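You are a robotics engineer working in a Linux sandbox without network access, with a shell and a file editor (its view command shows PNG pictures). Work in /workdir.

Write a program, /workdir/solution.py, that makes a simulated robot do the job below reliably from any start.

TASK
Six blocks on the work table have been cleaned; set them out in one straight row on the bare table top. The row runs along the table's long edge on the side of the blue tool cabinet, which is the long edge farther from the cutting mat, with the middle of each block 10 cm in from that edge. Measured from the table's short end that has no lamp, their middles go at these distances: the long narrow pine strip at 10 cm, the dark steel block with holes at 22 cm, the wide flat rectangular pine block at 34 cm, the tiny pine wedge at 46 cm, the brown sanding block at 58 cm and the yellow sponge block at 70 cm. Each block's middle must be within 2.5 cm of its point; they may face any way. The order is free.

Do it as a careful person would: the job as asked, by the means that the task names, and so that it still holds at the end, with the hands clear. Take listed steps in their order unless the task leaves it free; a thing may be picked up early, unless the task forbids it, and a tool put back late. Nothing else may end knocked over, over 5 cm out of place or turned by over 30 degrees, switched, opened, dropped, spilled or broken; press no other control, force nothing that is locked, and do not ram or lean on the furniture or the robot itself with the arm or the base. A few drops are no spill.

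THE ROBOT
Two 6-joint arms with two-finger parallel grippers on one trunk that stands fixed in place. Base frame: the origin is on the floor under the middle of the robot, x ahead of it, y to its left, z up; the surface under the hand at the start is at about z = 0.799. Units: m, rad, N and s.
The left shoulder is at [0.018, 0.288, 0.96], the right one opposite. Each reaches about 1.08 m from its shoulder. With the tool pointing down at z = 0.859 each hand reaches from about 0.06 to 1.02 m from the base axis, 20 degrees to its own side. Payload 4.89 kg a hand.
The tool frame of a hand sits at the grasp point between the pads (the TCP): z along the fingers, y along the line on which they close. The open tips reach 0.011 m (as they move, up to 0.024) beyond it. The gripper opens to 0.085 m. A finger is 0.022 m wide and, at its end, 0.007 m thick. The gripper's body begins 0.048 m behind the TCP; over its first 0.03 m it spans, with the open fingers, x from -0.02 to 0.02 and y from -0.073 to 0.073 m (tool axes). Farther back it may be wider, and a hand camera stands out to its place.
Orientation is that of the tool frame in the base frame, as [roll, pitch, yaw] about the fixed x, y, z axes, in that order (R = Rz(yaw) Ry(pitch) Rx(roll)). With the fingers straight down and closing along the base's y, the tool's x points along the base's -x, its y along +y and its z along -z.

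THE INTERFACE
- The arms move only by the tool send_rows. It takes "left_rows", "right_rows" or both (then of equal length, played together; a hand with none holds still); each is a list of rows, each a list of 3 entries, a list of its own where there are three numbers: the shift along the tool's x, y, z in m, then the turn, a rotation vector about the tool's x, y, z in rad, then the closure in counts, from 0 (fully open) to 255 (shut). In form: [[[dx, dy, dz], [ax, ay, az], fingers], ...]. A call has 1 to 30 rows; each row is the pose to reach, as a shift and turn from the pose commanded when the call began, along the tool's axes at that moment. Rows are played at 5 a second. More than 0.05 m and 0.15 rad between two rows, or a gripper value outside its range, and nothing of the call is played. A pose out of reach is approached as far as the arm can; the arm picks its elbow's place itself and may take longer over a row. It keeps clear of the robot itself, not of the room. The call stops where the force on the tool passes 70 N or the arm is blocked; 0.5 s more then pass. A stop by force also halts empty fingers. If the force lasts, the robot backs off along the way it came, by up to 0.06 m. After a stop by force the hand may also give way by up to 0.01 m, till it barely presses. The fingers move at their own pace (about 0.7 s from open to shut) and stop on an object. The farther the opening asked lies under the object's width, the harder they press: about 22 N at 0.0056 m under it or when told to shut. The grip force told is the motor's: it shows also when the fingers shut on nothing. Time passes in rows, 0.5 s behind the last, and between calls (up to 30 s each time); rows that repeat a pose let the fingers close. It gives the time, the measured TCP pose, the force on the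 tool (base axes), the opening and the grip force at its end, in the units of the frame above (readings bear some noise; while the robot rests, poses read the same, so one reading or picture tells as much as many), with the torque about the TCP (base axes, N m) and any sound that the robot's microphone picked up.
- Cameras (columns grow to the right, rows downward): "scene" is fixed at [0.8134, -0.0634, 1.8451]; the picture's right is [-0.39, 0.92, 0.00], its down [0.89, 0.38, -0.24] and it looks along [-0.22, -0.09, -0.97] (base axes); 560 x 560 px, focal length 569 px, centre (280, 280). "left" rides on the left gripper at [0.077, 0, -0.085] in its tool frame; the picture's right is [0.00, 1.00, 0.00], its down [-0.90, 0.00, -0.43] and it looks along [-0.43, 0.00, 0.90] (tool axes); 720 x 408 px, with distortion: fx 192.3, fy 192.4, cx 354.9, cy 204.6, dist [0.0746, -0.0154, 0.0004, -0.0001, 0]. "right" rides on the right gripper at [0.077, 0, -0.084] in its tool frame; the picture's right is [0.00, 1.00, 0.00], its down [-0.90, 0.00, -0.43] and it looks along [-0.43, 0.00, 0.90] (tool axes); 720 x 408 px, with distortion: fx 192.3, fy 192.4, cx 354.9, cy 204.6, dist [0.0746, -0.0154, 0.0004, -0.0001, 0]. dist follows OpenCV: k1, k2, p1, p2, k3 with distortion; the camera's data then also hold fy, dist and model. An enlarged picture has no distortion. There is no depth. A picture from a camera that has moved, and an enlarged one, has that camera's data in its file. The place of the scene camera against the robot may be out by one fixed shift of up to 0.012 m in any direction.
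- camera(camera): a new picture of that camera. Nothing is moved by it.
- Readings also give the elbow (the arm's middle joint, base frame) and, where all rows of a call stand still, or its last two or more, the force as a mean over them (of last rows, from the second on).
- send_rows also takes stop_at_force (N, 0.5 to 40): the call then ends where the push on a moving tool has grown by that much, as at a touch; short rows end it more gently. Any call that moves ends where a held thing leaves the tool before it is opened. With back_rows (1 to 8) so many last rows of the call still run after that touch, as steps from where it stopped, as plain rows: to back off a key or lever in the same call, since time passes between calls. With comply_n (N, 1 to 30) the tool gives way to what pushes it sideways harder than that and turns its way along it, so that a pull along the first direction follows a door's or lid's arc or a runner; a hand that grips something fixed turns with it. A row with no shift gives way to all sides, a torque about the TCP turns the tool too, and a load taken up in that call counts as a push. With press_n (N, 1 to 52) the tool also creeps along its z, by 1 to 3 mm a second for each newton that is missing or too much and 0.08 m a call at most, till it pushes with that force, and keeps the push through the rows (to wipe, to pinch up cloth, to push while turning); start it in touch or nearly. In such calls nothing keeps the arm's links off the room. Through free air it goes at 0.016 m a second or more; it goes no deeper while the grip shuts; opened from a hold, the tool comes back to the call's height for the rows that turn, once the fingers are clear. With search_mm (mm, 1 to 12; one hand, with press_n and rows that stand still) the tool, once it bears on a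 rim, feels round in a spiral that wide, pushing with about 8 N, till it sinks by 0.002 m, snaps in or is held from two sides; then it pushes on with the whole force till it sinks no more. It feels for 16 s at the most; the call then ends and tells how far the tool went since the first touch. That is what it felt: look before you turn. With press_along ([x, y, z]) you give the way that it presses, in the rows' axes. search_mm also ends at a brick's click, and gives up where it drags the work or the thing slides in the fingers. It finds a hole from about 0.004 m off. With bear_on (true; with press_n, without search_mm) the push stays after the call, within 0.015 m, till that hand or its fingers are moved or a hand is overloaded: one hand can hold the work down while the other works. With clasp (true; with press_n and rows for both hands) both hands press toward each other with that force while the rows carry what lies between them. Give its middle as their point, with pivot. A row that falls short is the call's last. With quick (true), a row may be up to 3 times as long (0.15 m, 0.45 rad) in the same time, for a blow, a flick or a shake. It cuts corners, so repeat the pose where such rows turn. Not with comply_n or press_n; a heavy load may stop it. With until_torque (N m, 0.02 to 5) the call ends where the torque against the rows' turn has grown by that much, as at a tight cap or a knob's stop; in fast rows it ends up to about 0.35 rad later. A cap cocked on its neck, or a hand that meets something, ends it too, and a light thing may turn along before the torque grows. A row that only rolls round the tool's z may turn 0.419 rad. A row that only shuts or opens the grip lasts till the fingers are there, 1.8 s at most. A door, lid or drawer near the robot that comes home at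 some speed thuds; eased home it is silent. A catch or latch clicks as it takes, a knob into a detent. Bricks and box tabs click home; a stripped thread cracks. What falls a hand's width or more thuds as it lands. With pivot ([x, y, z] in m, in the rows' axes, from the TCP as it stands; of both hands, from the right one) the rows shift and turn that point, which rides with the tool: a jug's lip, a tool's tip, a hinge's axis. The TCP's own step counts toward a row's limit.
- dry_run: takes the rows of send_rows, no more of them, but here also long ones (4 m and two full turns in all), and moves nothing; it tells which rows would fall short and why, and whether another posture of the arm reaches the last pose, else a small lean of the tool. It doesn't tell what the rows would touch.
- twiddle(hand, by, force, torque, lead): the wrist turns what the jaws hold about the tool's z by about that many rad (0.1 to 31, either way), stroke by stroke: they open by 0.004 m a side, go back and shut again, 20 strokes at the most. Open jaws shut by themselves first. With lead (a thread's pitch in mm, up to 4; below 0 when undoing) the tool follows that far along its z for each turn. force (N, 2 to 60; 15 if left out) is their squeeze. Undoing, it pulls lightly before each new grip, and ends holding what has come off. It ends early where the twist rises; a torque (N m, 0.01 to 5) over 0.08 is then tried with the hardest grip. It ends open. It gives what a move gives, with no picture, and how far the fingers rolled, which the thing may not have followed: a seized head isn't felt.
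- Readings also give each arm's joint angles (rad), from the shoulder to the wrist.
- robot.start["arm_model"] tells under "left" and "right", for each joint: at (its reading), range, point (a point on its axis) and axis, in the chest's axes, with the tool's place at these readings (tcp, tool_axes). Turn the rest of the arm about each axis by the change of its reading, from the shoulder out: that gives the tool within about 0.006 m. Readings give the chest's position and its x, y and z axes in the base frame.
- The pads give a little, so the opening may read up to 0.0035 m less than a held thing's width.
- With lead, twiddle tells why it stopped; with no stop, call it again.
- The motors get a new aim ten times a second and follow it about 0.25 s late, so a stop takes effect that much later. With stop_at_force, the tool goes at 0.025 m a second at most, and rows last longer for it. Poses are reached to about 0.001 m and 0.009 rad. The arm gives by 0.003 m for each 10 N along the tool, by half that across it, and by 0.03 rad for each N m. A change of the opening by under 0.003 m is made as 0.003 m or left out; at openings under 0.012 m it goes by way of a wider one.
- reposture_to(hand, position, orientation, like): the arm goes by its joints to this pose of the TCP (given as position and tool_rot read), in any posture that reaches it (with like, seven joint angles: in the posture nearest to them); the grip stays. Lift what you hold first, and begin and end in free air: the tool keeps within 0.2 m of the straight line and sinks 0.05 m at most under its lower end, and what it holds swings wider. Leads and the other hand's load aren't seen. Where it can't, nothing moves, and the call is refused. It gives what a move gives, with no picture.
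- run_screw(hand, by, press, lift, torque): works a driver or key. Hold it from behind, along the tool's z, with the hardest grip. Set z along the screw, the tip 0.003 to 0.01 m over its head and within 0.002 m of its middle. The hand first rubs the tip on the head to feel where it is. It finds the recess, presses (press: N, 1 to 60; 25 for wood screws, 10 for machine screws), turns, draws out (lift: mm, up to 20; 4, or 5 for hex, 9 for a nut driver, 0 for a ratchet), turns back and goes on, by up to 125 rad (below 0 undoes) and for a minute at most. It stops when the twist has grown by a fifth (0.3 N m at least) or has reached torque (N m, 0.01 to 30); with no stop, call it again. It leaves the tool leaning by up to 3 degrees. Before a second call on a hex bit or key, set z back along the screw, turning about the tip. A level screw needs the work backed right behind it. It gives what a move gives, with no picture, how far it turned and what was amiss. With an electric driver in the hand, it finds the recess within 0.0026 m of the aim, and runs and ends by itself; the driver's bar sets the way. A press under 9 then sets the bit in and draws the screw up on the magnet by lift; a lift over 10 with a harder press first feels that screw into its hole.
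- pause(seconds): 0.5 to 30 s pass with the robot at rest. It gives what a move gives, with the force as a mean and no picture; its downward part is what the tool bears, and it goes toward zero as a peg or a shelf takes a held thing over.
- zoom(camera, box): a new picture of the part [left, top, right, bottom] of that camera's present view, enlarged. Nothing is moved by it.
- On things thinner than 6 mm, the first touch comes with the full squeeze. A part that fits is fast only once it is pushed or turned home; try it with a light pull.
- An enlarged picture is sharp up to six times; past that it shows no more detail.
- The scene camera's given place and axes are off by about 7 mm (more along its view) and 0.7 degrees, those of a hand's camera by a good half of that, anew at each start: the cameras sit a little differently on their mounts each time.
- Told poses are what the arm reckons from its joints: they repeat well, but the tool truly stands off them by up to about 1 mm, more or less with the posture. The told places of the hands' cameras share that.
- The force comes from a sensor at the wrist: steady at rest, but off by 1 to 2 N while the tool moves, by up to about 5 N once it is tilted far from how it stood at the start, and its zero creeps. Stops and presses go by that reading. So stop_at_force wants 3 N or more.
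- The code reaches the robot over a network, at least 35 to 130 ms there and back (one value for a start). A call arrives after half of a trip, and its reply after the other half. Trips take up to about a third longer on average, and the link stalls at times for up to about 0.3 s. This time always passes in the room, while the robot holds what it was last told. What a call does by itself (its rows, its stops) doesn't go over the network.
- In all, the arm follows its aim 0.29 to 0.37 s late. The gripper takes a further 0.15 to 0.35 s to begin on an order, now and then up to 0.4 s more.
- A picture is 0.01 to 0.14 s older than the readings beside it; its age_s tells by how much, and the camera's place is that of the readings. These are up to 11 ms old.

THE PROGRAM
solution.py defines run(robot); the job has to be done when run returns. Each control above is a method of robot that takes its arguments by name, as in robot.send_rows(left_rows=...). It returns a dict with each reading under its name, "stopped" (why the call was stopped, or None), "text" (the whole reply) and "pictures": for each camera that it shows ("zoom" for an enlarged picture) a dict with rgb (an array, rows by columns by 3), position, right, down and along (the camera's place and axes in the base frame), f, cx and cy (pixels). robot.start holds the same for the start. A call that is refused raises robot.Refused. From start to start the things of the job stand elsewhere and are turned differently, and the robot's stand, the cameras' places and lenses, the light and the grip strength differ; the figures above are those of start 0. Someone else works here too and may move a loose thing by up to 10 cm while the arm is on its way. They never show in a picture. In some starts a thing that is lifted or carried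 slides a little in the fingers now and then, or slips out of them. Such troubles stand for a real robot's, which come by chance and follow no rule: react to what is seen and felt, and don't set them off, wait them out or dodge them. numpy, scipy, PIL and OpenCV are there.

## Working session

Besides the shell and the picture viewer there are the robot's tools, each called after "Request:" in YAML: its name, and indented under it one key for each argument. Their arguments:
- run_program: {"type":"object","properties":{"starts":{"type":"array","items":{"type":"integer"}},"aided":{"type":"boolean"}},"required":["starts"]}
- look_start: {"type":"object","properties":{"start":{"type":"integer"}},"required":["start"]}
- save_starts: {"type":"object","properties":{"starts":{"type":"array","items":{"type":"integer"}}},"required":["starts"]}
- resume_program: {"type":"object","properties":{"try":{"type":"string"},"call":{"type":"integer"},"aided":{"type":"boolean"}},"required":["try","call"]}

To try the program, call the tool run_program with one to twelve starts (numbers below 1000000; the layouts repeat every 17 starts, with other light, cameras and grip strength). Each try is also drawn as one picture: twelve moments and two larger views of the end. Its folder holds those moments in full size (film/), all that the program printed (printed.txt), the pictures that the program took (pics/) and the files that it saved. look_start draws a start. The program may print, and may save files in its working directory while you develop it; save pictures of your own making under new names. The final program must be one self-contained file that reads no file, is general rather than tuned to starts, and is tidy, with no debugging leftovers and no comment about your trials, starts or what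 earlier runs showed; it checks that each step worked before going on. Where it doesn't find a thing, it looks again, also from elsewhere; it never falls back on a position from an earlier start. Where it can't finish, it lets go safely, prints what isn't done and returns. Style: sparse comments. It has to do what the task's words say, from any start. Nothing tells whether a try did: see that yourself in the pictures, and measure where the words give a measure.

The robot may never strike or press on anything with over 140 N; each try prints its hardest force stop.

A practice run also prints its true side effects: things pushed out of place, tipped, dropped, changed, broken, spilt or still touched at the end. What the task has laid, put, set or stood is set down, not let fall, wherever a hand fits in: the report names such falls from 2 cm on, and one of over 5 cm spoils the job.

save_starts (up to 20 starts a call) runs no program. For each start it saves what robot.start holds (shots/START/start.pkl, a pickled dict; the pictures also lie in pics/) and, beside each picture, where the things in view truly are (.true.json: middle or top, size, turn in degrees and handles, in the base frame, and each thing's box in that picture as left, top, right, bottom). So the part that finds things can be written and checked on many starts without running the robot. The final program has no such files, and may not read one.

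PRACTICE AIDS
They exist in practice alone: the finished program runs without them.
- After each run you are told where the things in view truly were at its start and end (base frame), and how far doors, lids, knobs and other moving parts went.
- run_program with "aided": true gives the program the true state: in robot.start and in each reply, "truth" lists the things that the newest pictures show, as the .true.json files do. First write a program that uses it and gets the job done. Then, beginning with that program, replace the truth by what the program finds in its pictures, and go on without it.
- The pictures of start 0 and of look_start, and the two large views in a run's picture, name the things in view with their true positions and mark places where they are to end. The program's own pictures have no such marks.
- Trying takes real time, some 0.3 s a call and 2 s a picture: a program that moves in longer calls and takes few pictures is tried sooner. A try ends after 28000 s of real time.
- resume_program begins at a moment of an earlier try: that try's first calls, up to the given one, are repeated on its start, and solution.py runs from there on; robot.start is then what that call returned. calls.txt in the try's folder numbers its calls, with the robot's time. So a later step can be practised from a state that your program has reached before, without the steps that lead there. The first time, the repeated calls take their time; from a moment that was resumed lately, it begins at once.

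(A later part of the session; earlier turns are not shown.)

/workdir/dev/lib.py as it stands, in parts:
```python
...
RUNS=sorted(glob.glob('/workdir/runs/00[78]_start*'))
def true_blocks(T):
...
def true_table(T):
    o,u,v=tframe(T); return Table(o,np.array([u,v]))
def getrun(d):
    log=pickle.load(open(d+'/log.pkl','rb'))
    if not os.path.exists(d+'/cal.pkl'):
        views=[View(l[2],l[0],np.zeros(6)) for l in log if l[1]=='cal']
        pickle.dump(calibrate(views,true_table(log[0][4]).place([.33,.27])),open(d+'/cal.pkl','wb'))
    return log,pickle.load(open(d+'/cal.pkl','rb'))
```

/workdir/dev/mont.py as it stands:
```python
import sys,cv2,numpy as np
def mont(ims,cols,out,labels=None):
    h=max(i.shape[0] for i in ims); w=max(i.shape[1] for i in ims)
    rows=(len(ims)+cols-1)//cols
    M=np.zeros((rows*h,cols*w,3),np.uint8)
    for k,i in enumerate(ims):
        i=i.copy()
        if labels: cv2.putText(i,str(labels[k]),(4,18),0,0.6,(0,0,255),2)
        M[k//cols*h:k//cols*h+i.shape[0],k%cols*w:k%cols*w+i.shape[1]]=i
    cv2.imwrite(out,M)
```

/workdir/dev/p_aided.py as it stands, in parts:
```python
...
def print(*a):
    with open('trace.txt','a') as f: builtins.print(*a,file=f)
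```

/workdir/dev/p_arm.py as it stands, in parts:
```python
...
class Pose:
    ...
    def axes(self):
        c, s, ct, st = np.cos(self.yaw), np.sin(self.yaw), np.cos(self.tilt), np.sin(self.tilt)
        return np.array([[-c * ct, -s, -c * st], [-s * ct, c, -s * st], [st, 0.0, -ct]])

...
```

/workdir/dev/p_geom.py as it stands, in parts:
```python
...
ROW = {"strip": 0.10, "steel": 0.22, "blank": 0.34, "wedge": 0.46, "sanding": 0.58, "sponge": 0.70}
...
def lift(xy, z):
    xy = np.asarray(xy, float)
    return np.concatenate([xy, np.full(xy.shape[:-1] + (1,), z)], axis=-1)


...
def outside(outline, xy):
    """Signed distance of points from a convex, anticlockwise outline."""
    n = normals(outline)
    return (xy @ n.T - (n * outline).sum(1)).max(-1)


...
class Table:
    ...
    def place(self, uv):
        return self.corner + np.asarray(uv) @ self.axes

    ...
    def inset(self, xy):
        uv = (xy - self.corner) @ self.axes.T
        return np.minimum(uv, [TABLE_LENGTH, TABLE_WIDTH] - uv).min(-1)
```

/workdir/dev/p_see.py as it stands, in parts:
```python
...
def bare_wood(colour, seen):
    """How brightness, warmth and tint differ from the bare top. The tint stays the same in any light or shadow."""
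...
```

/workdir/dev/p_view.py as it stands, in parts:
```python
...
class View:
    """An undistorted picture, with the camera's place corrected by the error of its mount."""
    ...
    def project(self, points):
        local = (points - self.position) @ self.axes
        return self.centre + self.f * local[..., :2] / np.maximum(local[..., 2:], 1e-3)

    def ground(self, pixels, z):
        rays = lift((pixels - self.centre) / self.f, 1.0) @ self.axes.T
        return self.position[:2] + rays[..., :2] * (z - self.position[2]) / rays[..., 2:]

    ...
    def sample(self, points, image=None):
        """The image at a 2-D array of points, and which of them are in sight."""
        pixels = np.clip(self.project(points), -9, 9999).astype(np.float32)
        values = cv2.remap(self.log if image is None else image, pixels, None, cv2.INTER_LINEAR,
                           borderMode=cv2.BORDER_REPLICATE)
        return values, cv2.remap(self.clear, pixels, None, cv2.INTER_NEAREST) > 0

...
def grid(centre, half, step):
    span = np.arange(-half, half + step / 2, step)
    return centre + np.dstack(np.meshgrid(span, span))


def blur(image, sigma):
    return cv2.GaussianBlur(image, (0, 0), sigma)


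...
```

```bash
cd /workdir; cat dev/p_see.py
```

```text
# ---------------------------------------------------------------- finding things

def ramp(values, zero, one):
    return np.clip((values - zero) / (one - zero), 0, 1)


def channels(colour):
    """Brightness, red against green and green against blue of log colours."""
    return colour.mean(-1), colour[..., 0] - colour[..., 1], colour[..., 1] - colour[..., 2]


def bare_wood(colour, seen):
    """How brightness, warmth and tint differ from the bare top. The tint stays the same in any light or shadow."""
    light, warm, yellow = channels(colour)
    rows, columns = np.indices(light.shape) / len(light)
    terms = np.dstack([np.ones_like(light), light, warm, rows, columns])
    red = colour[..., 0]
    wood = seen & (red > np.percentile(red[seen], 85) - 0.45)
    tint = yellow - 0.6 * warm
    tint -= np.median(tint[wood])
    for tolerance in (0.035, 0.03, 0.025):
        fit = wood & (np.abs(tint) < tolerance)
        tint = yellow - terms @ np.linalg.lstsq(terms[fit][::3], yellow[fit][::3], rcond=None)[0]
    return light - np.median(light[fit]), warm - np.median(warm[fit]), tint.astype(np.float32)


def opened(mask, size):
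    return cv2.morphologyEx(mask.astype(np.uint8), cv2.MORPH_OPEN, np.ones((size, size), np.uint8))


def largest_outline(mask):
    outlines = cv2.findContours(mask, cv2.RETR_EXTERNAL, cv2.CHAIN_APPROX_NONE)[0]
    return max(outlines, key=cv2.contourArea, default=np.zeros((0, 1, 2), int))[:, 0]


def find_table(view, top):
    """The table's corner on the robot's end and away from the cutting mat, or None."""
    xy = grid(np.array([0.75, 0.0]), 0.85, 0.004)
    colour, seen = view.sample(lift(xy, top), blur(view.log, 0.8))
    light, warm, tint = bare_wood(colour, seen)
    wood = largest_outline(opened(seen & (light > -0.75) & (warm > -0.25) & (np.abs(tint) < 0.1), 3))
    if len(wood) < 100:
        return None
    within = cv2.fillConvexPoly(np.zeros(seen.shape, np.uint8), cv2.convexHull(wood), 1) > 0
    mat = xy[tuple(largest_outline(opened(seen & within & (warm < -0.45) & (tint > -0.15), 5)).T[::-1])]
    rim = tuple(wood.T[::-1])
    real = cv2.erode(seen.astype(np.uint8), np.ones((7, 7)))[rim] > 0
    if real.sum() < 100 or len(mat) < 30:
        return None
    inward = np.array([turn2(angle)[:, 0] for angle in np.radians(np.arange(0, 360, 0.5))])
    depth = xy[rim] @ inward.T
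    offsets = np.percentile(depth, 0.5, axis=0)
    lengths = (np.abs(depth[real] - offsets - 0.003) < 0.006).sum(0)
    corners = []
    for i, j in [(i, (i + k) % 720) for i in range(720) for k in (180, -180)]:
        axes = inward[[i, j]]
        along, across = (mat @ axes.T - offsets[[i, j]]).min(0)
        if min(lengths[[i, j]]) > 25 and along > across > TABLE_WIDTH / 4 and offsets[[i, j]] @ offsets[[i, j]] < 1:
            corners.append((lengths[i] + lengths[j], Table(offsets[[i, j]] @ axes, axes)))
    return sharpen_table(view, max(corners, key=lambda c: c[0])[1], top) if corners else None


def sharpen_table(view, table, top):
    """Move the two edges onto the steps in brightness."""
    along, across = np.arange(0.02, 0.8, 0.004), np.arange(-0.025, 0.04, 0.0005)
    terms, steps = [], []
    for axis in (0, 1):
        uv = np.dstack(np.meshgrid(across, along))[..., ::1 - 2 * axis]
        red, seen = view.sample(lift(table.place(uv), top), np.exp(view.log[..., 0]))
        rise = np.gradient(blur(red, 2), axis=1)
        good = seen.all(1) & (red[:, -1] > 1.5 * red[:, 0])
        if good.sum() < 20:
            return None
        terms += [[axis == 0, axis == 1, (2 * axis - 1) * s] for s in along[good]]
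        steps += across[rise[good].argmax(1)].tolist()
    fit = least_squares(lambda x: np.array(terms) @ x - steps, np.zeros(3), loss="cauchy", f_scale=0.001)
    if np.median(np.abs(fit.fun)) > 0.003:
        return None
    return Table(table.place(fit.x[:2]), turn2(fit.x[2]).T @ table.axes)


class Chart:
    """A view redrawn from above round a point, with a map of each block's material."""

    def __init__(self, view, table, top, centre, half, step):
        self.view, self.top, self.step = view, top, step
        self.level = top + 0.015
        self.xy = grid(centre, half, step)
        self.fine = view.pixel_size(lift(centre, top))
        colour, self.seen = view.sample(lift(self.xy, self.level), blur(view.log, max(0.5 * step / self.fine, 0.5)))
        self.seen &= table.inset(view.ground(view.project(lift(self.xy, self.level)), top)) > 0.002
        light, warm, tint = bare_wood(colour, self.seen)
        wood = self.seen & (np.abs(tint) < 0.04) & (warm > -0.3) & (light > -0.7)
        light, warm, tint = (image - self.background(image, wood) for image in (light, warm, tint))
        mat = ramp(self.smooth(warm, 0.002), -0.27, -0.4)
        pale = ramp(0.35 * np.clip(light, 0, 0.12) - tint, 0.01, 0.1)
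        pine = pale * ramp(tint, -0.18, -0.13) * ramp(light, -0.75, -0.5)
        materials = {
            "sponge": ramp(tint, 0.08, 0.16),
            "steel": np.maximum(ramp(tint, -0.08, -0.14), ramp(light, -0.8, -1.1)) * ramp(warm, 0.15, 0.05),
            "sanding": (ramp(self.speckle(light, wood), 1.3, 3.5) * ramp(np.abs(self.smooth(tint, 0.003)), 0.09, 0.055)
                        * ramp(self.smooth(light, 0.002), 0.04, -0.04)),
            "blank": pine, "strip": pine, "wedge": pine,
        }
        self.materials = {name: (image * (1 - mat)).astype(np.float32) for name, image in materials.items()}
        self.foreign = ((np.abs(tint) > 0.055) | (light < -1.0)) & (mat < 0.3)

    def background(self, image, wood):
        cell = round(0.01 / self.step)
        coarse = np.pad(np.where(wood, image, np.inf)[::cell, ::cell], 9, constant_values=np.inf)
        windows = np.lib.stride_tricks.sliding_window_view(coarse, (19, 19))
        windows = np.sort(windows.reshape(*windows.shape[:2], -1))
        median = np.take_along_axis(windows, np.isfinite(windows).sum(-1, keepdims=True) // 2, -1)[..., 0]
        return blur(cv2.resize(np.float32(np.nan_to_num(median, posinf=0.0)), image.shape[::-1]), cell)

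    def speckle(self, light, wood):
        """Fine roughness in every direction, as a multiple of the bare top's."""
        lag = round(0.002 / self.step)
        roughness = [np.abs(2 * light - np.roll(light, shift, (0, 1)) - np.roll(light, -shift, (0, 1)))
                     for shift in lag * np.array([[1, 0], [0, 1], [1, 1], [1, -1]])]
        least = np.min([cv2.medianBlur(np.uint8(np.clip(1000 * r, 0, 255)), 6 * lag + 1) for r in roughness], axis=0)
        return least / max(np.median(least[wood]), 6)

    def smooth(self, image, metres):
        return blur(image.astype(np.float32), metres / self.step)

    def silhouette(self, body, origin, shape, grow=0.0):
        corners = np.vstack([lift(body.outline, self.top), lift(body.top_outline, self.top + body.height)])
        cells = (self.view.ground(self.view.project(corners), self.level) - origin) / self.step
        mask = np.zeros(shape, np.uint8)
        cv2.fillConvexPoly(mask, cv2.convexHull(np.round(cells * 16).astype(np.int32)), 1, shift=4)
        size = 2 * round(grow / self.step) + 1
        return cv2.dilate(mask, cv2.getStructuringElement(cv2.MORPH_ELLIPSE, (size, size))) > 0

    def covered(self, body, grow=0.0):
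        return self.silhouette(body, self.xy[0, 0], self.seen.shape, grow)

    def candidates(self, name, count=3):
        """Places where the block's silhouette fits its material, as (fit, body), best first."""
        material = self.materials[name] * self.seen
        size = np.sqrt(cv2.contourArea(np.float32(MODELS[name][0].foot)))
        blobs = self.smooth(material, 0.3 * size) - self.smooth(material, 0.8 * size)
        found = []
        for _ in range(count):
            _, strength, _, seed = cv2.minMaxLoc(blobs)
            if strength < 0.05:
                break
            cv2.circle(blobs, seed, int(size / self.step), 0, -1)
            for index, model in enumerate(MODELS[name]):
                fit, body = self.match(model, np.where(self.seen, material, np.float32(0.2)), seed)
                if fit > 0.35:
                    body, edges = self.sharpen(body)
                    found.append((fit * edges - 0.06 * (index > 0), body))
        return sorted(found, key=lambda c: -c[0])

    def match(self, model, material, seed):
        radius = np.linalg.norm(model.foot, axis=1).max()
        reach, half = int(0.7 * radius / self.step) + 2, int((radius + 0.7 * model.height + 0.01) / self.step)
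        patch = cv2.getRectSubPix(material, (2 * (reach + half) + 1,) * 2, seed)
        xy = self.xy[seed[::-1]]
        best = (0.0, 1.0, None)
        for yaw in np.radians(np.arange(0, 360, 10) if model.name == "wedge" else np.arange(0, 180, 5)):
            inner, outer = (self.silhouette(model.at(xy, yaw), xy - half * self.step, (2 * half + 1,) * 2, grow)
                            for grow in (0.0, 0.008))
            ring = outer & ~inner
            kernel = np.float32(inner / inner.sum() - ring / ring.sum())
            _, fit, _, cell = cv2.minMaxLoc(cv2.matchTemplate(patch, kernel, cv2.TM_CCORR))
            if fit > best[0]:
                level = np.percentile(patch[cell[1]:, cell[0]:][:len(inner), :len(inner)][inner], 75)
                best = (fit, level, model.at(xy + (np.array(cell) - reach) * self.step, yaw))
        return best[0] / max(best[1], 0.5), best[2]

    def sharpen(self, body):
        """Fit the body's visible level edges to the picture; also gives how well they show, from 0 to 1."""
        for reach, turn in ((0.006, 0.0045), (0.002, 0.0015)):
            across = np.linspace(-2.5 * reach, 2.5 * reach, 101)
            turn /= np.linalg.norm(body.foot, axis=1).max()
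            shifts = np.linspace(-1, 1, 25)
            moves = np.stack(np.meshgrid(shifts * reach, shifts * reach, shifts[::2] * turn), -1).reshape(-1, 3)
            total, most = np.zeros(len(moves)), 1e-9
            for a, b, n, z, weight in self.edges(body):
                points = np.linspace(a, b, 24)[:, None] + across[:, None] * n
                colour, seen = self.view.sample(lift(points, z))
                if seen[:, 30:70].mean() < 0.9:
                    continue
                light, warm, yellow = channels(colour.mean(0))
                rough = colour.mean(-1).std(0) * (2 if body.name == "sanding" else 0)
                profile = np.column_stack([light, 3 * (yellow - 0.6 * warm), warm, rough]).astype(np.float32)
                spacing = across[1] - across[0]
                width = max(self.fine, reach / 8) / spacing
                profile = cv2.GaussianBlur(profile, (1, 0), 0, sigmaY=0.6 * width)
                step = np.linalg.norm(np.gradient(profile, axis=0), axis=1) * 3 * width
                lever = (a + b) / 2 - body.xy
                offsets = moves @ [n[0], n[1], lever[0] * n[1] - lever[1] * n[0]]
                total += weight * np.interp(offsets, across, step / (step + 0.1))
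                most += weight
            move = moves[total.argmax()]
            body = body.at(body.xy + move[:2], body.yaw + move[2])
        return body, min(1.0, total.max() / most / 0.6)

    def edges(self, body):
        """Pieces of the level edges that face the camera: ends, outward normal, height and weight."""
        camera = self.view.position
        foot, crest = body.outline, body.top_outline
        cuts = np.linspace(0.1, 0.9, 3 if body.name == "wedge" else 4)
        for i, n in enumerate(normals(foot)):
            facing = (camera[:2] - foot[i]) @ n * body.height + (camera[2] - self.top) * (foot[i] - crest[i]) @ n
            for corners, z, weight in ((crest, body.height, 1.0), (foot, 0.0, 0.6 * (facing > 0))):
                a, b = corners[i], corners[(i + 1) % len(foot)]
                if weight and np.linalg.norm(b - a) > 0.005:
                    for k0, k1 in zip(cuts, cuts[1:]):
                        yield a + k0 * (b - a), a + k1 * (b - a), n, self.top + z, weight

    def take(self, body):
        self.seen &= ~self.covered(body, 0.002)
        self.foreign &= ~self.covered(body, 0.008)

    def clutter(self):
        """Whatever else stands on the table and has not been taken as a block."""
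        mask = opened(self.foreign & self.seen, 3)
        hulls = [cv2.convexHull(c) for c in cv2.findContours(mask, cv2.RETR_EXTERNAL, cv2.CHAIN_APPROX_SIMPLE)[0]]
        return [Body("clutter", self.xy[0, 0] + self.step * hull[:, 0], 0.025) for hull in hulls
                if cv2.contourArea(hull) * self.step ** 2 > 1.5e-4]
```

```bash
cd /workdir; cat dev/p_aided.py; cat dev/util.py dev/lib.py dev/t4.py dev/t5.py
```

```text
import pickle
NAMES={'pine strip':'strip','steel setup block':'steel','pine blank':'blank','wood scrap':'wedge','sanding block':'sanding','wax sponge':'sponge','work table':'table','steel dish':'dish'}
class Rig:
    def __init__(s,robot):
        s.robot=robot; s.reading=dict(robot.start); s.T={}; s.log=[]; s.note(robot.start)
    def note(s,r):
        for t in r.get('truth',[]): s.T[NAMES.get(t['name'],t['name'])]=t
    def call(s,name,**kw):
        r=getattr(s.robot,name)(**kw); s.reading.update(r); s.note(r)
        if r['stopped']: print('  STOP',r['time_s'],r['stopped'])
        ex=[l for l in r['text'].split('\n') if not l.startswith(('left_','right_','chest','time_s','left joints','right joints','taken'))]
        if ex and name=='send_rows': print('  TEXT',ex)
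        return r
    def snap(s,cam,tag,box=None):
        r=s.call('zoom',camera=cam,box=box) if box else s.call('camera',camera=cam)
        s.log.append((cam,tag,r['pictures']['zoom' if box else cam],{k:v for k,v in s.reading.items() if k not in('pictures','truth')},dict(s.T)))
    def blocks(s):
        out={}
        for n in ROW:
            t=s.T[n]
            if n=='sponge':
                c=np.array(t['corners'])[:,:2]; d=max([c[1]-c[0],c[2]-c[1]],key=np.linalg.norm); yaw=np.arctan2(d[1],d[0])
            else: yaw=np.radians(t['yaw'])
            out[n]=MODELS[n][0].at(t['centre'][:2],yaw)
        return out
def run(robot):
    rig=Rig(robot); arms=[Arm(rig,h) for h in HANDS]
    for a in arms: a.move(a.home)
    t=rig.T['table']; yaw=wrap(np.radians(t['yaw'])+np.pi)
    table=Table(np.array(t['centre'][:2])-turn2(yaw)@[0.86,0.425],yaw)
    pl=Planner(arms,table,0.799)
    dish=Body('dish',0.055*np.array([[np.cos(a),np.sin(a)] for a in np.arange(12)*np.pi/6]),0.02,table.place([0.48,0.55]))
    rig.snap('scene','cal',[140,140,420,420])
    for a in arms:
        for uv,z,yaw,tilt in [([.3,.25],1.0,0,0),([.32,.22],.95,1.4,.3),([.3,.3],.95,0,-.3),([.32,.28],.98,-1.4,0)]:
            a.move(Pose(lift(table.place(uv),z),yaw,tilt)); rig.snap(a.hand,'cal',[170,20,540,230])
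        a.move(a.home)
    for it in range(12):
        rig.snap('scene','survey'); B=rig.blocks()
        todo=[n for n in ROW if np.linalg.norm(B[n].xy-table.goal(n))>0.012]
        if not todo: break
        obs=lambda n:[b for k,b in B.items() if k!=n]+[dish]
        plans=[p for n in todo if (p:=pl.best(B[n],[(table.goal(n),0)],obs(n)))]
        if not plans: print('no plan',todo); break
        p=min(plans,key=lambda p:p.cost); a=p.arm; n=p.block.name
        print(rig.reading['time_s'],n,a.hand,'cost %.1f w %.3f o %.3f yaw %.2f->%.2f tilt %.2f'%(p.cost,p.width,p.opening,p.pick.yaw,p.place.yaw,p.pick.tilt))
        a.opening=FULL_OPENING
        a.move(p.pick.raised(HOVER)); rig.snap(a.hand,'hover '+n); rig.snap(a.hand,'hoverzoom '+n,[175,60,535,264])
        B=rig.blocks()
        if np.linalg.norm(B[n].xy-p.block.xy)>0.002:
            print('  MOVED',n,B[n].xy-p.block.xy,B[n].yaw-p.block.yaw); a.move(a.pose().raised(0.05),a.home); continue
        a.grip(p.opening)
        ok=a.move(p.pick,stop_at_force=6); rig.snap(a.hand,'down '+n)
        B=rig.blocks()
        if np.linalg.norm(B[n].xy-p.block.xy)>0.002 or not ok:
            print('  MOVED2',ok,n,B[n].xy-p.block.xy,B[n].yaw-p.block.yaw); a.move(a.pose().raised(0.1),a.home); continue
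        a.grip(p.width-0.011); print('  grip',a.read('opening'),a.read('grasp_force'),a.read('contact_force'),np.round(a.frame()[0]-p.pick.p,4))
        way=pl.route(p,obs(n)); print('  route',len(way),round(way[0].p[2]-p.pick.p[2],3))
        ok=a.move(way[0],step=0.015); print('  lifted',ok,a.read('opening'),a.read('grasp_force'),a.read('contact_force'))
        if ok:
            ok=a.move(*way[1:],step=0.03); rig.snap(a.hand,'carry '+n); print('  carried',ok,a.read('opening'),a.read('grasp_force'),rig.T[n].get('foot_top_z'),rig.T[n].get('tilt'))
        if ok:
            ok=a.move(p.place.raised(-0.002),stop_at_force=4,step=0.004); print('  lowered',ok,np.round(a.frame()[0]-p.place.p,4),a.read('contact_force'))
        a.grip(p.width+0.014)
        a.move(a.pose().raised(HOVER),step=0.025); rig.snap(a.hand,'after '+n)
        print('  err',np.round(rig.blocks()[n].xy-table.goal(n),4),rig.T[n].get('tilt'))
        a.opening=FULL_OPENING; a.move(a.home)
    pickle.dump(rig.log,open('log.pkl','wb'))
import builtins
def print(*a):
    with open('trace.txt','a') as f: builtins.print(*a,file=f)
import json,pickle,numpy as np,cv2,sys
sys.path.insert(0,'/workdir/dev'); sys.path.insert(0,'/workdir')
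from mont import mont
NAMES={'pine strip':'strip','steel setup block':'steel','pine blank':'blank','wood scrap':'wedge','sanding block':'sanding','wax sponge':'sponge','work table':'table','steel dish':'dish'}
def load(s):
    st=pickle.load(open(f'/workdir/shots/{s}/start.pkl','rb')); T={}
    for k in (s,s%17,s%17+17):
      for c in ['scene','left','right']:
        for t in json.load(open(f'/workdir/shots/{k}/pics/000_{c}.true.json'))['things']: T.setdefault(NAMES.get(t['name'],t['name']),t)
    return st,T
def loadpic(f):
    p=json.load(open(f[:-4]+'.json')); p={k:(np.array(v) if isinstance(v,list) else v) for k,v in p.items()}
    p['rgb']=cv2.imread(f)[...,::-1].copy(); return p
def tframe(T):
    t=T['table']; a=np.radians(t['yaw']); u=-np.array([np.cos(a),np.sin(a)]); v=np.array([-u[1],u[0]])
    return np.array(t['centre'][:2])-0.86*u-0.425*v,u,v
import sys,glob,os,time; sys.path.insert(0,'/workdir/dev')
from util import *
for part in ['geom','arm','plan','view','see']:
    f=f'/workdir/dev/p_{part}.py'
    if os.path.exists(f): exec(compile(open(f).read(),f,'exec'))
RUNS=sorted(glob.glob('/workdir/runs/00[78]_start*'))
def true_blocks(T):
    out={}
    for n in ROW:
        if n not in T: continue
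        t=T[n]
        if n=='sponge':
            c=np.array(t['corners'])[:,:2]; d=max([c[1]-c[0],c[2]-c[1]],key=np.linalg.norm); yaw=np.arctan2(d[1],d[0])
        else: yaw=np.radians(t['yaw'])
        out[n]=MODELS[n][0].at(t['centre'][:2],yaw)
    return out
def true_table(T):
    o,u,v=tframe(T); return Table(o,np.array([u,v]))
def getrun(d):
    log=pickle.load(open(d+'/log.pkl','rb'))
    if not os.path.exists(d+'/cal.pkl'):
        views=[View(l[2],l[0],np.zeros(6)) for l in log if l[1]=='cal']
        pickle.dump(calibrate(views,true_table(log[0][4]).place([.33,.27])),open(d+'/cal.pkl','wb'))
    return log,pickle.load(open(d+'/cal.pkl','rb'))
import sys; sys.path.insert(0,'dev')
from lib import *
from multiprocessing import Pool
cv2.setNumThreads(1)
def job(d):
    log,(M,top)=getrun(d); out=[]
    for k,(cam,tag,pic,rd,T) in enumerate(log):
        if not(tag=='survey' and k%18==9%18 or tag.startswith('hoverzoom')) : continue
        v=View(pic,cam,M[cam]); tb=true_table(T); B=true_blocks(T); t=time.time()
        if cam=='scene': ch=Chart(v,tb,top,tb.place([.43,.4]),.66,.002); names=list(MODELS)
        else: n=tag.split()[1]; ch=Chart(v,tb,top,B[n].xy,.16,.001); names=[n]
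        for n in names:
            c=ch.candidates(n); good=[x for x in c if np.linalg.norm(x[1].xy-B[n].xy)<.012 and x[1].height==B[n].height and x[1].crest is None]
            oth=[x for x in c if not any(x is g for g in good)]
            far=max([x[0] for x in oth if np.linalg.norm(x[1].xy-B[n].xy)>.03],default=0); alt=max([x[0] for x in oth if np.linalg.norm(x[1].xy-B[n].xy)<=.03],default=0)
            if good:
                q,b=good[0]; per=2*np.pi if n=='wedge' else np.pi; e=(b.xy-B[n].xy)@turn2(B[n].yaw)*1000
                out.append((n,cam=='scene',q,alt,far,abs(e[0]),abs(e[1]),abs(np.degrees((b.yaw-B[n].yaw+per/2)%per-per/2)),d[-7:],k)); ch.take(b)
            else: out.append((n,cam=='scene',0,alt,far,0,0,0,d[-7:],k))
    return out
if __name__=='__main__':
    R=sum(Pool(2).map(job,RUNS),[]); pickle.dump(R,open('dev/R.pkl','wb'))
    for sc in (True,False):
        for n in MODELS:
            r=[x for x in R if x[0]==n and x[1]==sc]; a=np.array([x[2:8] for x in r]); p=lambda x,q:np.percentile(x,q).round(2).tolist()
            print('scene' if sc else 'hand',n,len(r),'q',p(a[:,0],[0,10,50]),'q-alt',p(a[:,0]-a[:,1],[0,10,50]),'far',p(a[:,2],[90,100]),'ex',p(a[:,3],[50,100]),'ey',p(a[:,4],[50,100]),'yaw',p(a[:,5],[50,100]),min(r,key=lambda x:x[2]-max(x[3:5]))[-2:])
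import sys; sys.path.insert(0,'dev')
from lib import *
def show(ch,bodies=()):
    col,_=ch.view.sample(lift(ch.xy,ch.level)); im=((np.exp(col)-8)*(0.3+0.7*ch.seen[...,None])).clip(0,255).astype(np.uint8)[...,::-1].copy()
    m=ch.materials; ev=(np.dstack([np.maximum(m['steel'],0),np.maximum(m['blank'],m['sponge']),np.maximum(m['sanding'],m['sponge'])])*ch.seen[...,None]*255).astype(np.uint8)
    ys,xs=np.nonzero(ch.seen); sl=np.s_[ys.min():ys.max(),xs.min():xs.max()]
    f=lambda i: cv2.resize(i[sl],None,fx=380/max(np.ptp(xs),np.ptp(ys)),fy=380/max(np.ptp(xs),np.ptp(ys)),interpolation=cv2.INTER_AREA)
    return [f(im),f(ev)]
if __name__=='__main__':
    ims=[]
    for a in sys.argv[1:]:
        s,k=a.split(':'); d=[r for r in RUNS if r.endswith('start'+s)][0]; log,(M,top)=getrun(d); cam,tag,pic,rd,T=log[int(k)]
        v=View(pic,cam,M[cam]); tb=true_table(T); B=true_blocks(T)
        ch=Chart(v,tb,top,tb.place([.43,.4]),.66,.002) if cam=='scene' else Chart(v,tb,top,B[tag.split()[1]].xy,.16,.001)
        ims+=show(ch)
    mont(ims,4,'dev/a.png')
```

```bash
cd /workdir; nproc; free -g | head -2; cat > dev/t7.py <<'EOF'
import sys; sys.path.insert(0,'dev')
from lib import *
np.set_printoptions(precision=2,suppress=True,linewidth=200)
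for d in RUNS:
    log,(M,top)=getrun(d)
    sv=[l for l in log if l[1]=='survey']
    out=[]
    for cam,tag,pic,rd,T in (sv[0],sv[-1]):
        v=View(pic,cam,M[cam]); tb=true_table(T); B=true_blocks(T)
        xy=grid(tb.place([.43,.4]),.66,.002); col,seen=v.sample(lift(xy,top+.015),blur(v.log,.6)); seen&=tb.inset(xy)>0.01
        l,w,t=bare_wood(col,seen)
        s=B['steel']; txy=v.ground(v.project(lift(s.outline*0.8+0.2*s.xy,top+.051)),top+.015)
        m=outside(txy,xy)<0
        out.append(np.array([np.median(a[m]) for a in (l,w,t)]))
    uv=(xy-tb.corner)@tb.axes.T; m=seen&(uv[...,0]>.6)&(uv[...,0]<.8)&(uv[...,1]>.48)&(uv[...,1]<.7)
    m2=seen&(np.linalg.norm(uv-[.48,.55],axis=-1)<.035)
    print(d[-7:],'steel',*out,'mat',np.array([np.median(a[m]) for a in (l,w,t)]),'dish',np.array([np.median(a[m2]) for a in (l,w,t)]))
print([ (l[0],l[1],l[2]['rgb'].shape,round(l[2]['f'])) for l in log[:14]])
print({k:(np.round((np.array(t['centre'][:2])-tb.corner)@tb.axes.T,2),np.round(t.get('size',0),3)) for k,t in T.items() if 'centre' in t})
EOF
OMP_NUM_THREADS=1 python dev/t7.py
```

```text
2
               total        used        free      shared  buff/cache   available
Mem:               3           0           3           0           0           3
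_start0 steel [-0.38 -0.29 -0.2 ] [ 0.03 -0.34 -0.1 ] mat [-0.88 -0.96  0.17] dish [-0.43 -0.18 -0.24]
_start2 steel [-0.9  -0.13 -0.26] [-0.28 -0.33 -0.19] mat [-0.72 -0.87  0.12] dish [-0.48 -0.18 -0.23]
_start4 steel [-0.52 -0.25 -0.2 ] [-0.16 -0.34 -0.13] mat [-0.82 -1.01  0.26] dish [-0.38 -0.21 -0.2 ]
_start6 steel [-0.84 -0.18 -0.31] [-0.13 -0.36 -0.13] mat [-0.87 -1.06  0.22] dish [-0.33 -0.24 -0.21]
_start7 steel [-0.84 -0.16 -0.24] [-0.23 -0.33 -0.17] mat [-0.83 -0.97  0.21] dish [-0.46 -0.2  -0.22]
_start9 steel [-0.79 -0.18 -0.27] [-0.36 -0.31 -0.21] mat [-0.72 -0.89  0.13] dish [-0.54 -0.14 -0.24]
_start1 steel [-0.8  -0.18 -0.28] [-0.07 -0.36 -0.13] mat [-0.73 -0.82  0.13] dish [-0.44 -0.15 -0.24]
start10 steel [-0.85 -0.16 -0.3 ] [-0.25 -0.31 -0.21] mat [-0.94 -0.99  0.14] dish [-0.61 -0.12 -0.26]
start11 steel [-0.82 -0.16 -0.29] [-0.47 -0.32 -0.27] mat [-0.55 -0.56 -0.14] dish [-0.45 -0.06 -0.27]
start12 steel [-0.84 -0.17 -0.27] [-0.07 -0.35 -0.13] mat [-0.89 -1.01  0.22] dish [-0.45 -0.19 -0.22]
start13 steel [-0.83 -0.18 -0.31] [-0.41 -0.33 -0.24] mat [-0.86 -1.    0.09] dish [-0.58 -0.1  -0.27]
start14 steel [-0.6  -0.25 -0.23] [-0.11 -0.34 -0.15] mat [nan nan nan] dish [-0.49 -0.15 -0.24]
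start15 steel [-0.86 -0.15 -0.3 ] [-0.46 -0.32 -0.25] mat [-0.67 -0.7  -0.05] dish [-0.55 -0.08 -0.27]
start16 steel [-0.76 -0.17 -0.3 ] [-0.42 -0.33 -0.26] mat [-0.66 -0.65 -0.09] dish [-0.52 -0.07 -0.27]
start19 steel [-0.91 -0.16 -0.28] [-0.39 -0.3  -0.23] mat [-0.85 -1.02  0.13] dish [-0.52 -0.13 -0.26]
_start3 steel [-0.93 -0.17 -0.3 ] [-0.48 -0.31 -0.25] mat [-0.72 -0.79  0.03] dish [-0.55 -0.09 -0.26]
_start5 steel [-0.75 -0.16 -0.26] [-0.18 -0.34 -0.14] mat [-0.92 -1.11  0.34] dish [-0.44 -0.2  -0.2 ]
_start8 steel [-0.96 -0.18 -0.34] [-0.35 -0.31 -0.23] mat [-0.72 -0.69 -0.03] dish [-0.52 -0.07 -0.28]
[('scene', 'cal', (560, 560, 3), 888), ('left', 'cal', (411, 720, 3), 394), ('left', 'cal', (411, 720, 3), 394), ('left', 'cal', (411, 720, 3), 394), ('left', 'cal', (411, 720, 3), 394), ('right', 'cal', (411, 720, 3), 394), ('right', 'cal', (411, 720, 3), 394), ('right', 'cal', (411, 720, 3), 394), ('right', 'cal', (411, 720, 3), 394), ('scene', 'survey', (560, 560, 3), 444), ('right', 'hover strip', (408, 720, 3), 192), ('right', 'hoverzoom strip', (411, 720, 3), 398), ('right', 'down strip', (408, 720, 3), 192), ('right', 'carry strip', (408, 720, 3), 192)]
{'strip': (array([0.1, 0.1]), array([0.14, 0.04, 0.02])), 'table': (array([0.86, 0.42]), array([1.72, 0.85, 0.8 ])), 'steel': (array([0.22, 0.1 ]), array([0.08, 0.03, 0.05])), 'blank': (array([0.34, 0.1 ]), array([0.11, 0.07, 0.02])), 'wedge': (array([0.46, 0.1 ]), array([0.03, 0.02, 0.02])), 'sanding': (array([0.58, 0.1 ]), array([0.11, 0.06, 0.03])), 'sponge': (array([0.7, 0.1]), np.int64(0)), 'wood screw': (array([0.83, 0.36]), array([0.01, 0.01, 0.03])), 'dish': (array([0.48, 0.55]), array([0.1 , 0.1 , 0.02])), 'blue screwdriver': (array([0.53, 0.76]), array([0.03, 0.03, 0.2 ])), 'screw case lid': (array([0.84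, 0.36]), np.int64(0)), 'clear screw case': (array([0.84, 0.36]), array([0.1 , 0.06, 0.02])), 'screw case catch': (array([0.8 , 0.39]), np.int64(0)), 'countersink bit': (array([0.87, 0.5 ]), array([0.01, 0.01, 0.05])), 'cutting mat': (array([0.87, 0.6 ]), array([0.61, 0.45, 0.  ])), 'slotted pine stand': (array([1.05, 0.32]), array([0.18, 0.1 , 0.09])), 'paste wax tin': (array([1.06, 0.1 ]), array([0.08, 0.08, 0.03])), 'paste wax tin lid': (array([1.06, 0.1 ]), array([0.09, 0.09, 0.01]))}
numpy/_core/fromnumeric.py:3860: RuntimeWarning: Mean of empty slice.
  return _methods._mean(a, axis=axis, dtype=dtype,
numpy/_core/_methods.py:144: RuntimeWarning: invalid value encountered in divide
  ret = ret.dtype.type(ret / rcount)
```

```bash
cd /workdir; cat > dev/t7.py <<'EOF'
import sys; sys.path.insert(0,'dev')
from lib import *
np.set_printoptions(precision=2,suppress=True,linewidth=200)
S={}
for d in RUNS:
    log,(M,top)=getrun(d)
    sv=[l for l in log if l[1]=='survey']
    for cam,tag,pic,rd,T in [sv[0],sv[-1]]+[l for l in log if l[1].startswith('hoverzoom')]:
        v=View(pic,cam,M[cam]); tb=true_table(T); B=true_blocks(T)
        xy=grid(tb.place([.43,.4]),.66,.002) if cam=='scene' else grid(B[tag.split()[1]].xy,.16,.002)
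        col,seen=v.sample(lift(xy,top+.015),blur(v.log,.6)); seen&=tb.inset(xy)>0.01
        l,w,t=bare_wood(col,seen)
        for n in (ROW if cam=='scene' else [tag.split()[1]]):
            s=B[n]; txy=v.ground(v.project(lift(s.outline*0.8+0.2*s.xy,top+s.height)),top+.015)
            m=outside(txy,xy)<0
            if m.any(): S.setdefault((n,cam=='scene'),[]).append([np.median(a[m]) for a in (l,w,t)])
for k in sorted(S):
    a=np.array(S[k]); print(k,*[np.percentile(a[:,i],[0,10,50,90,100]) for i in range(3)])
EOF
OMP_NUM_THREADS=1 python dev/t7.py
```

```text
('blank', False) [-0.02  0.    0.04  0.1   0.11] [-0.08 -0.07 -0.05 -0.04 -0.03] [-0.09 -0.09 -0.09 -0.08 -0.08]
('blank', True) [0.07 0.11 0.18 0.21 0.26] [-0.15 -0.14 -0.12 -0.09 -0.05] [-0.08 -0.08 -0.06 -0.04 -0.03]
('sanding', False) [-0.5  -0.29 -0.23 -0.19 -0.14] [0.02 0.04 0.05 0.07 0.15] [-0.02 -0.01 -0.    0.    0.03]
('sanding', True) [-0.21 -0.19 -0.13 -0.09 -0.07] [-0.01  0.01  0.02  0.07  0.09] [-0.02 -0.02 -0.01 -0.    0.  ]
('sponge', False) [-0.31 -0.11 -0.03  0.01  0.06] [-0.08 -0.08 -0.05  0.    0.05] [0.34 0.34 0.35 0.36 0.42]
('sponge', True) [-0.05 -0.02  0.02  0.06  0.08] [-0.06 -0.05 -0.03  0.    0.03] [0.33 0.34 0.36 0.37 0.37]
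('steel', False) [-0.8  -0.77 -0.71 -0.61 -0.59] [-0.12 -0.08 -0.06 -0.03 -0.  ] [-0.36 -0.31 -0.27 -0.2  -0.19]
('steel', True) [-0.96 -0.88 -0.48 -0.12  0.03] [-0.36 -0.34 -0.3  -0.16 -0.13] [-0.34 -0.3  -0.25 -0.13 -0.1 ]
('strip', False) [-0.05  0.04  0.1   0.2   0.25] [-0.1  -0.09 -0.07 -0.05 -0.03] [-0.09 -0.09 -0.08 -0.08 -0.07]
('strip', True) [0.06 0.1  0.16 0.21 0.28] [-0.17 -0.17 -0.15 -0.1  -0.08] [-0.09 -0.08 -0.05 -0.03 -0.03]
('wedge', False) [-0.01  0.07  0.11  0.16  0.18] [-0.1  -0.09 -0.07 -0.04 -0.03] [-0.11 -0.11 -0.1  -0.09 -0.09]
('wedge', True) [0.02 0.07 0.15 0.21 0.25] [-0.12 -0.11 -0.09 -0.04 -0.02] [-0.09 -0.08 -0.07 -0.04 -0.03]
```

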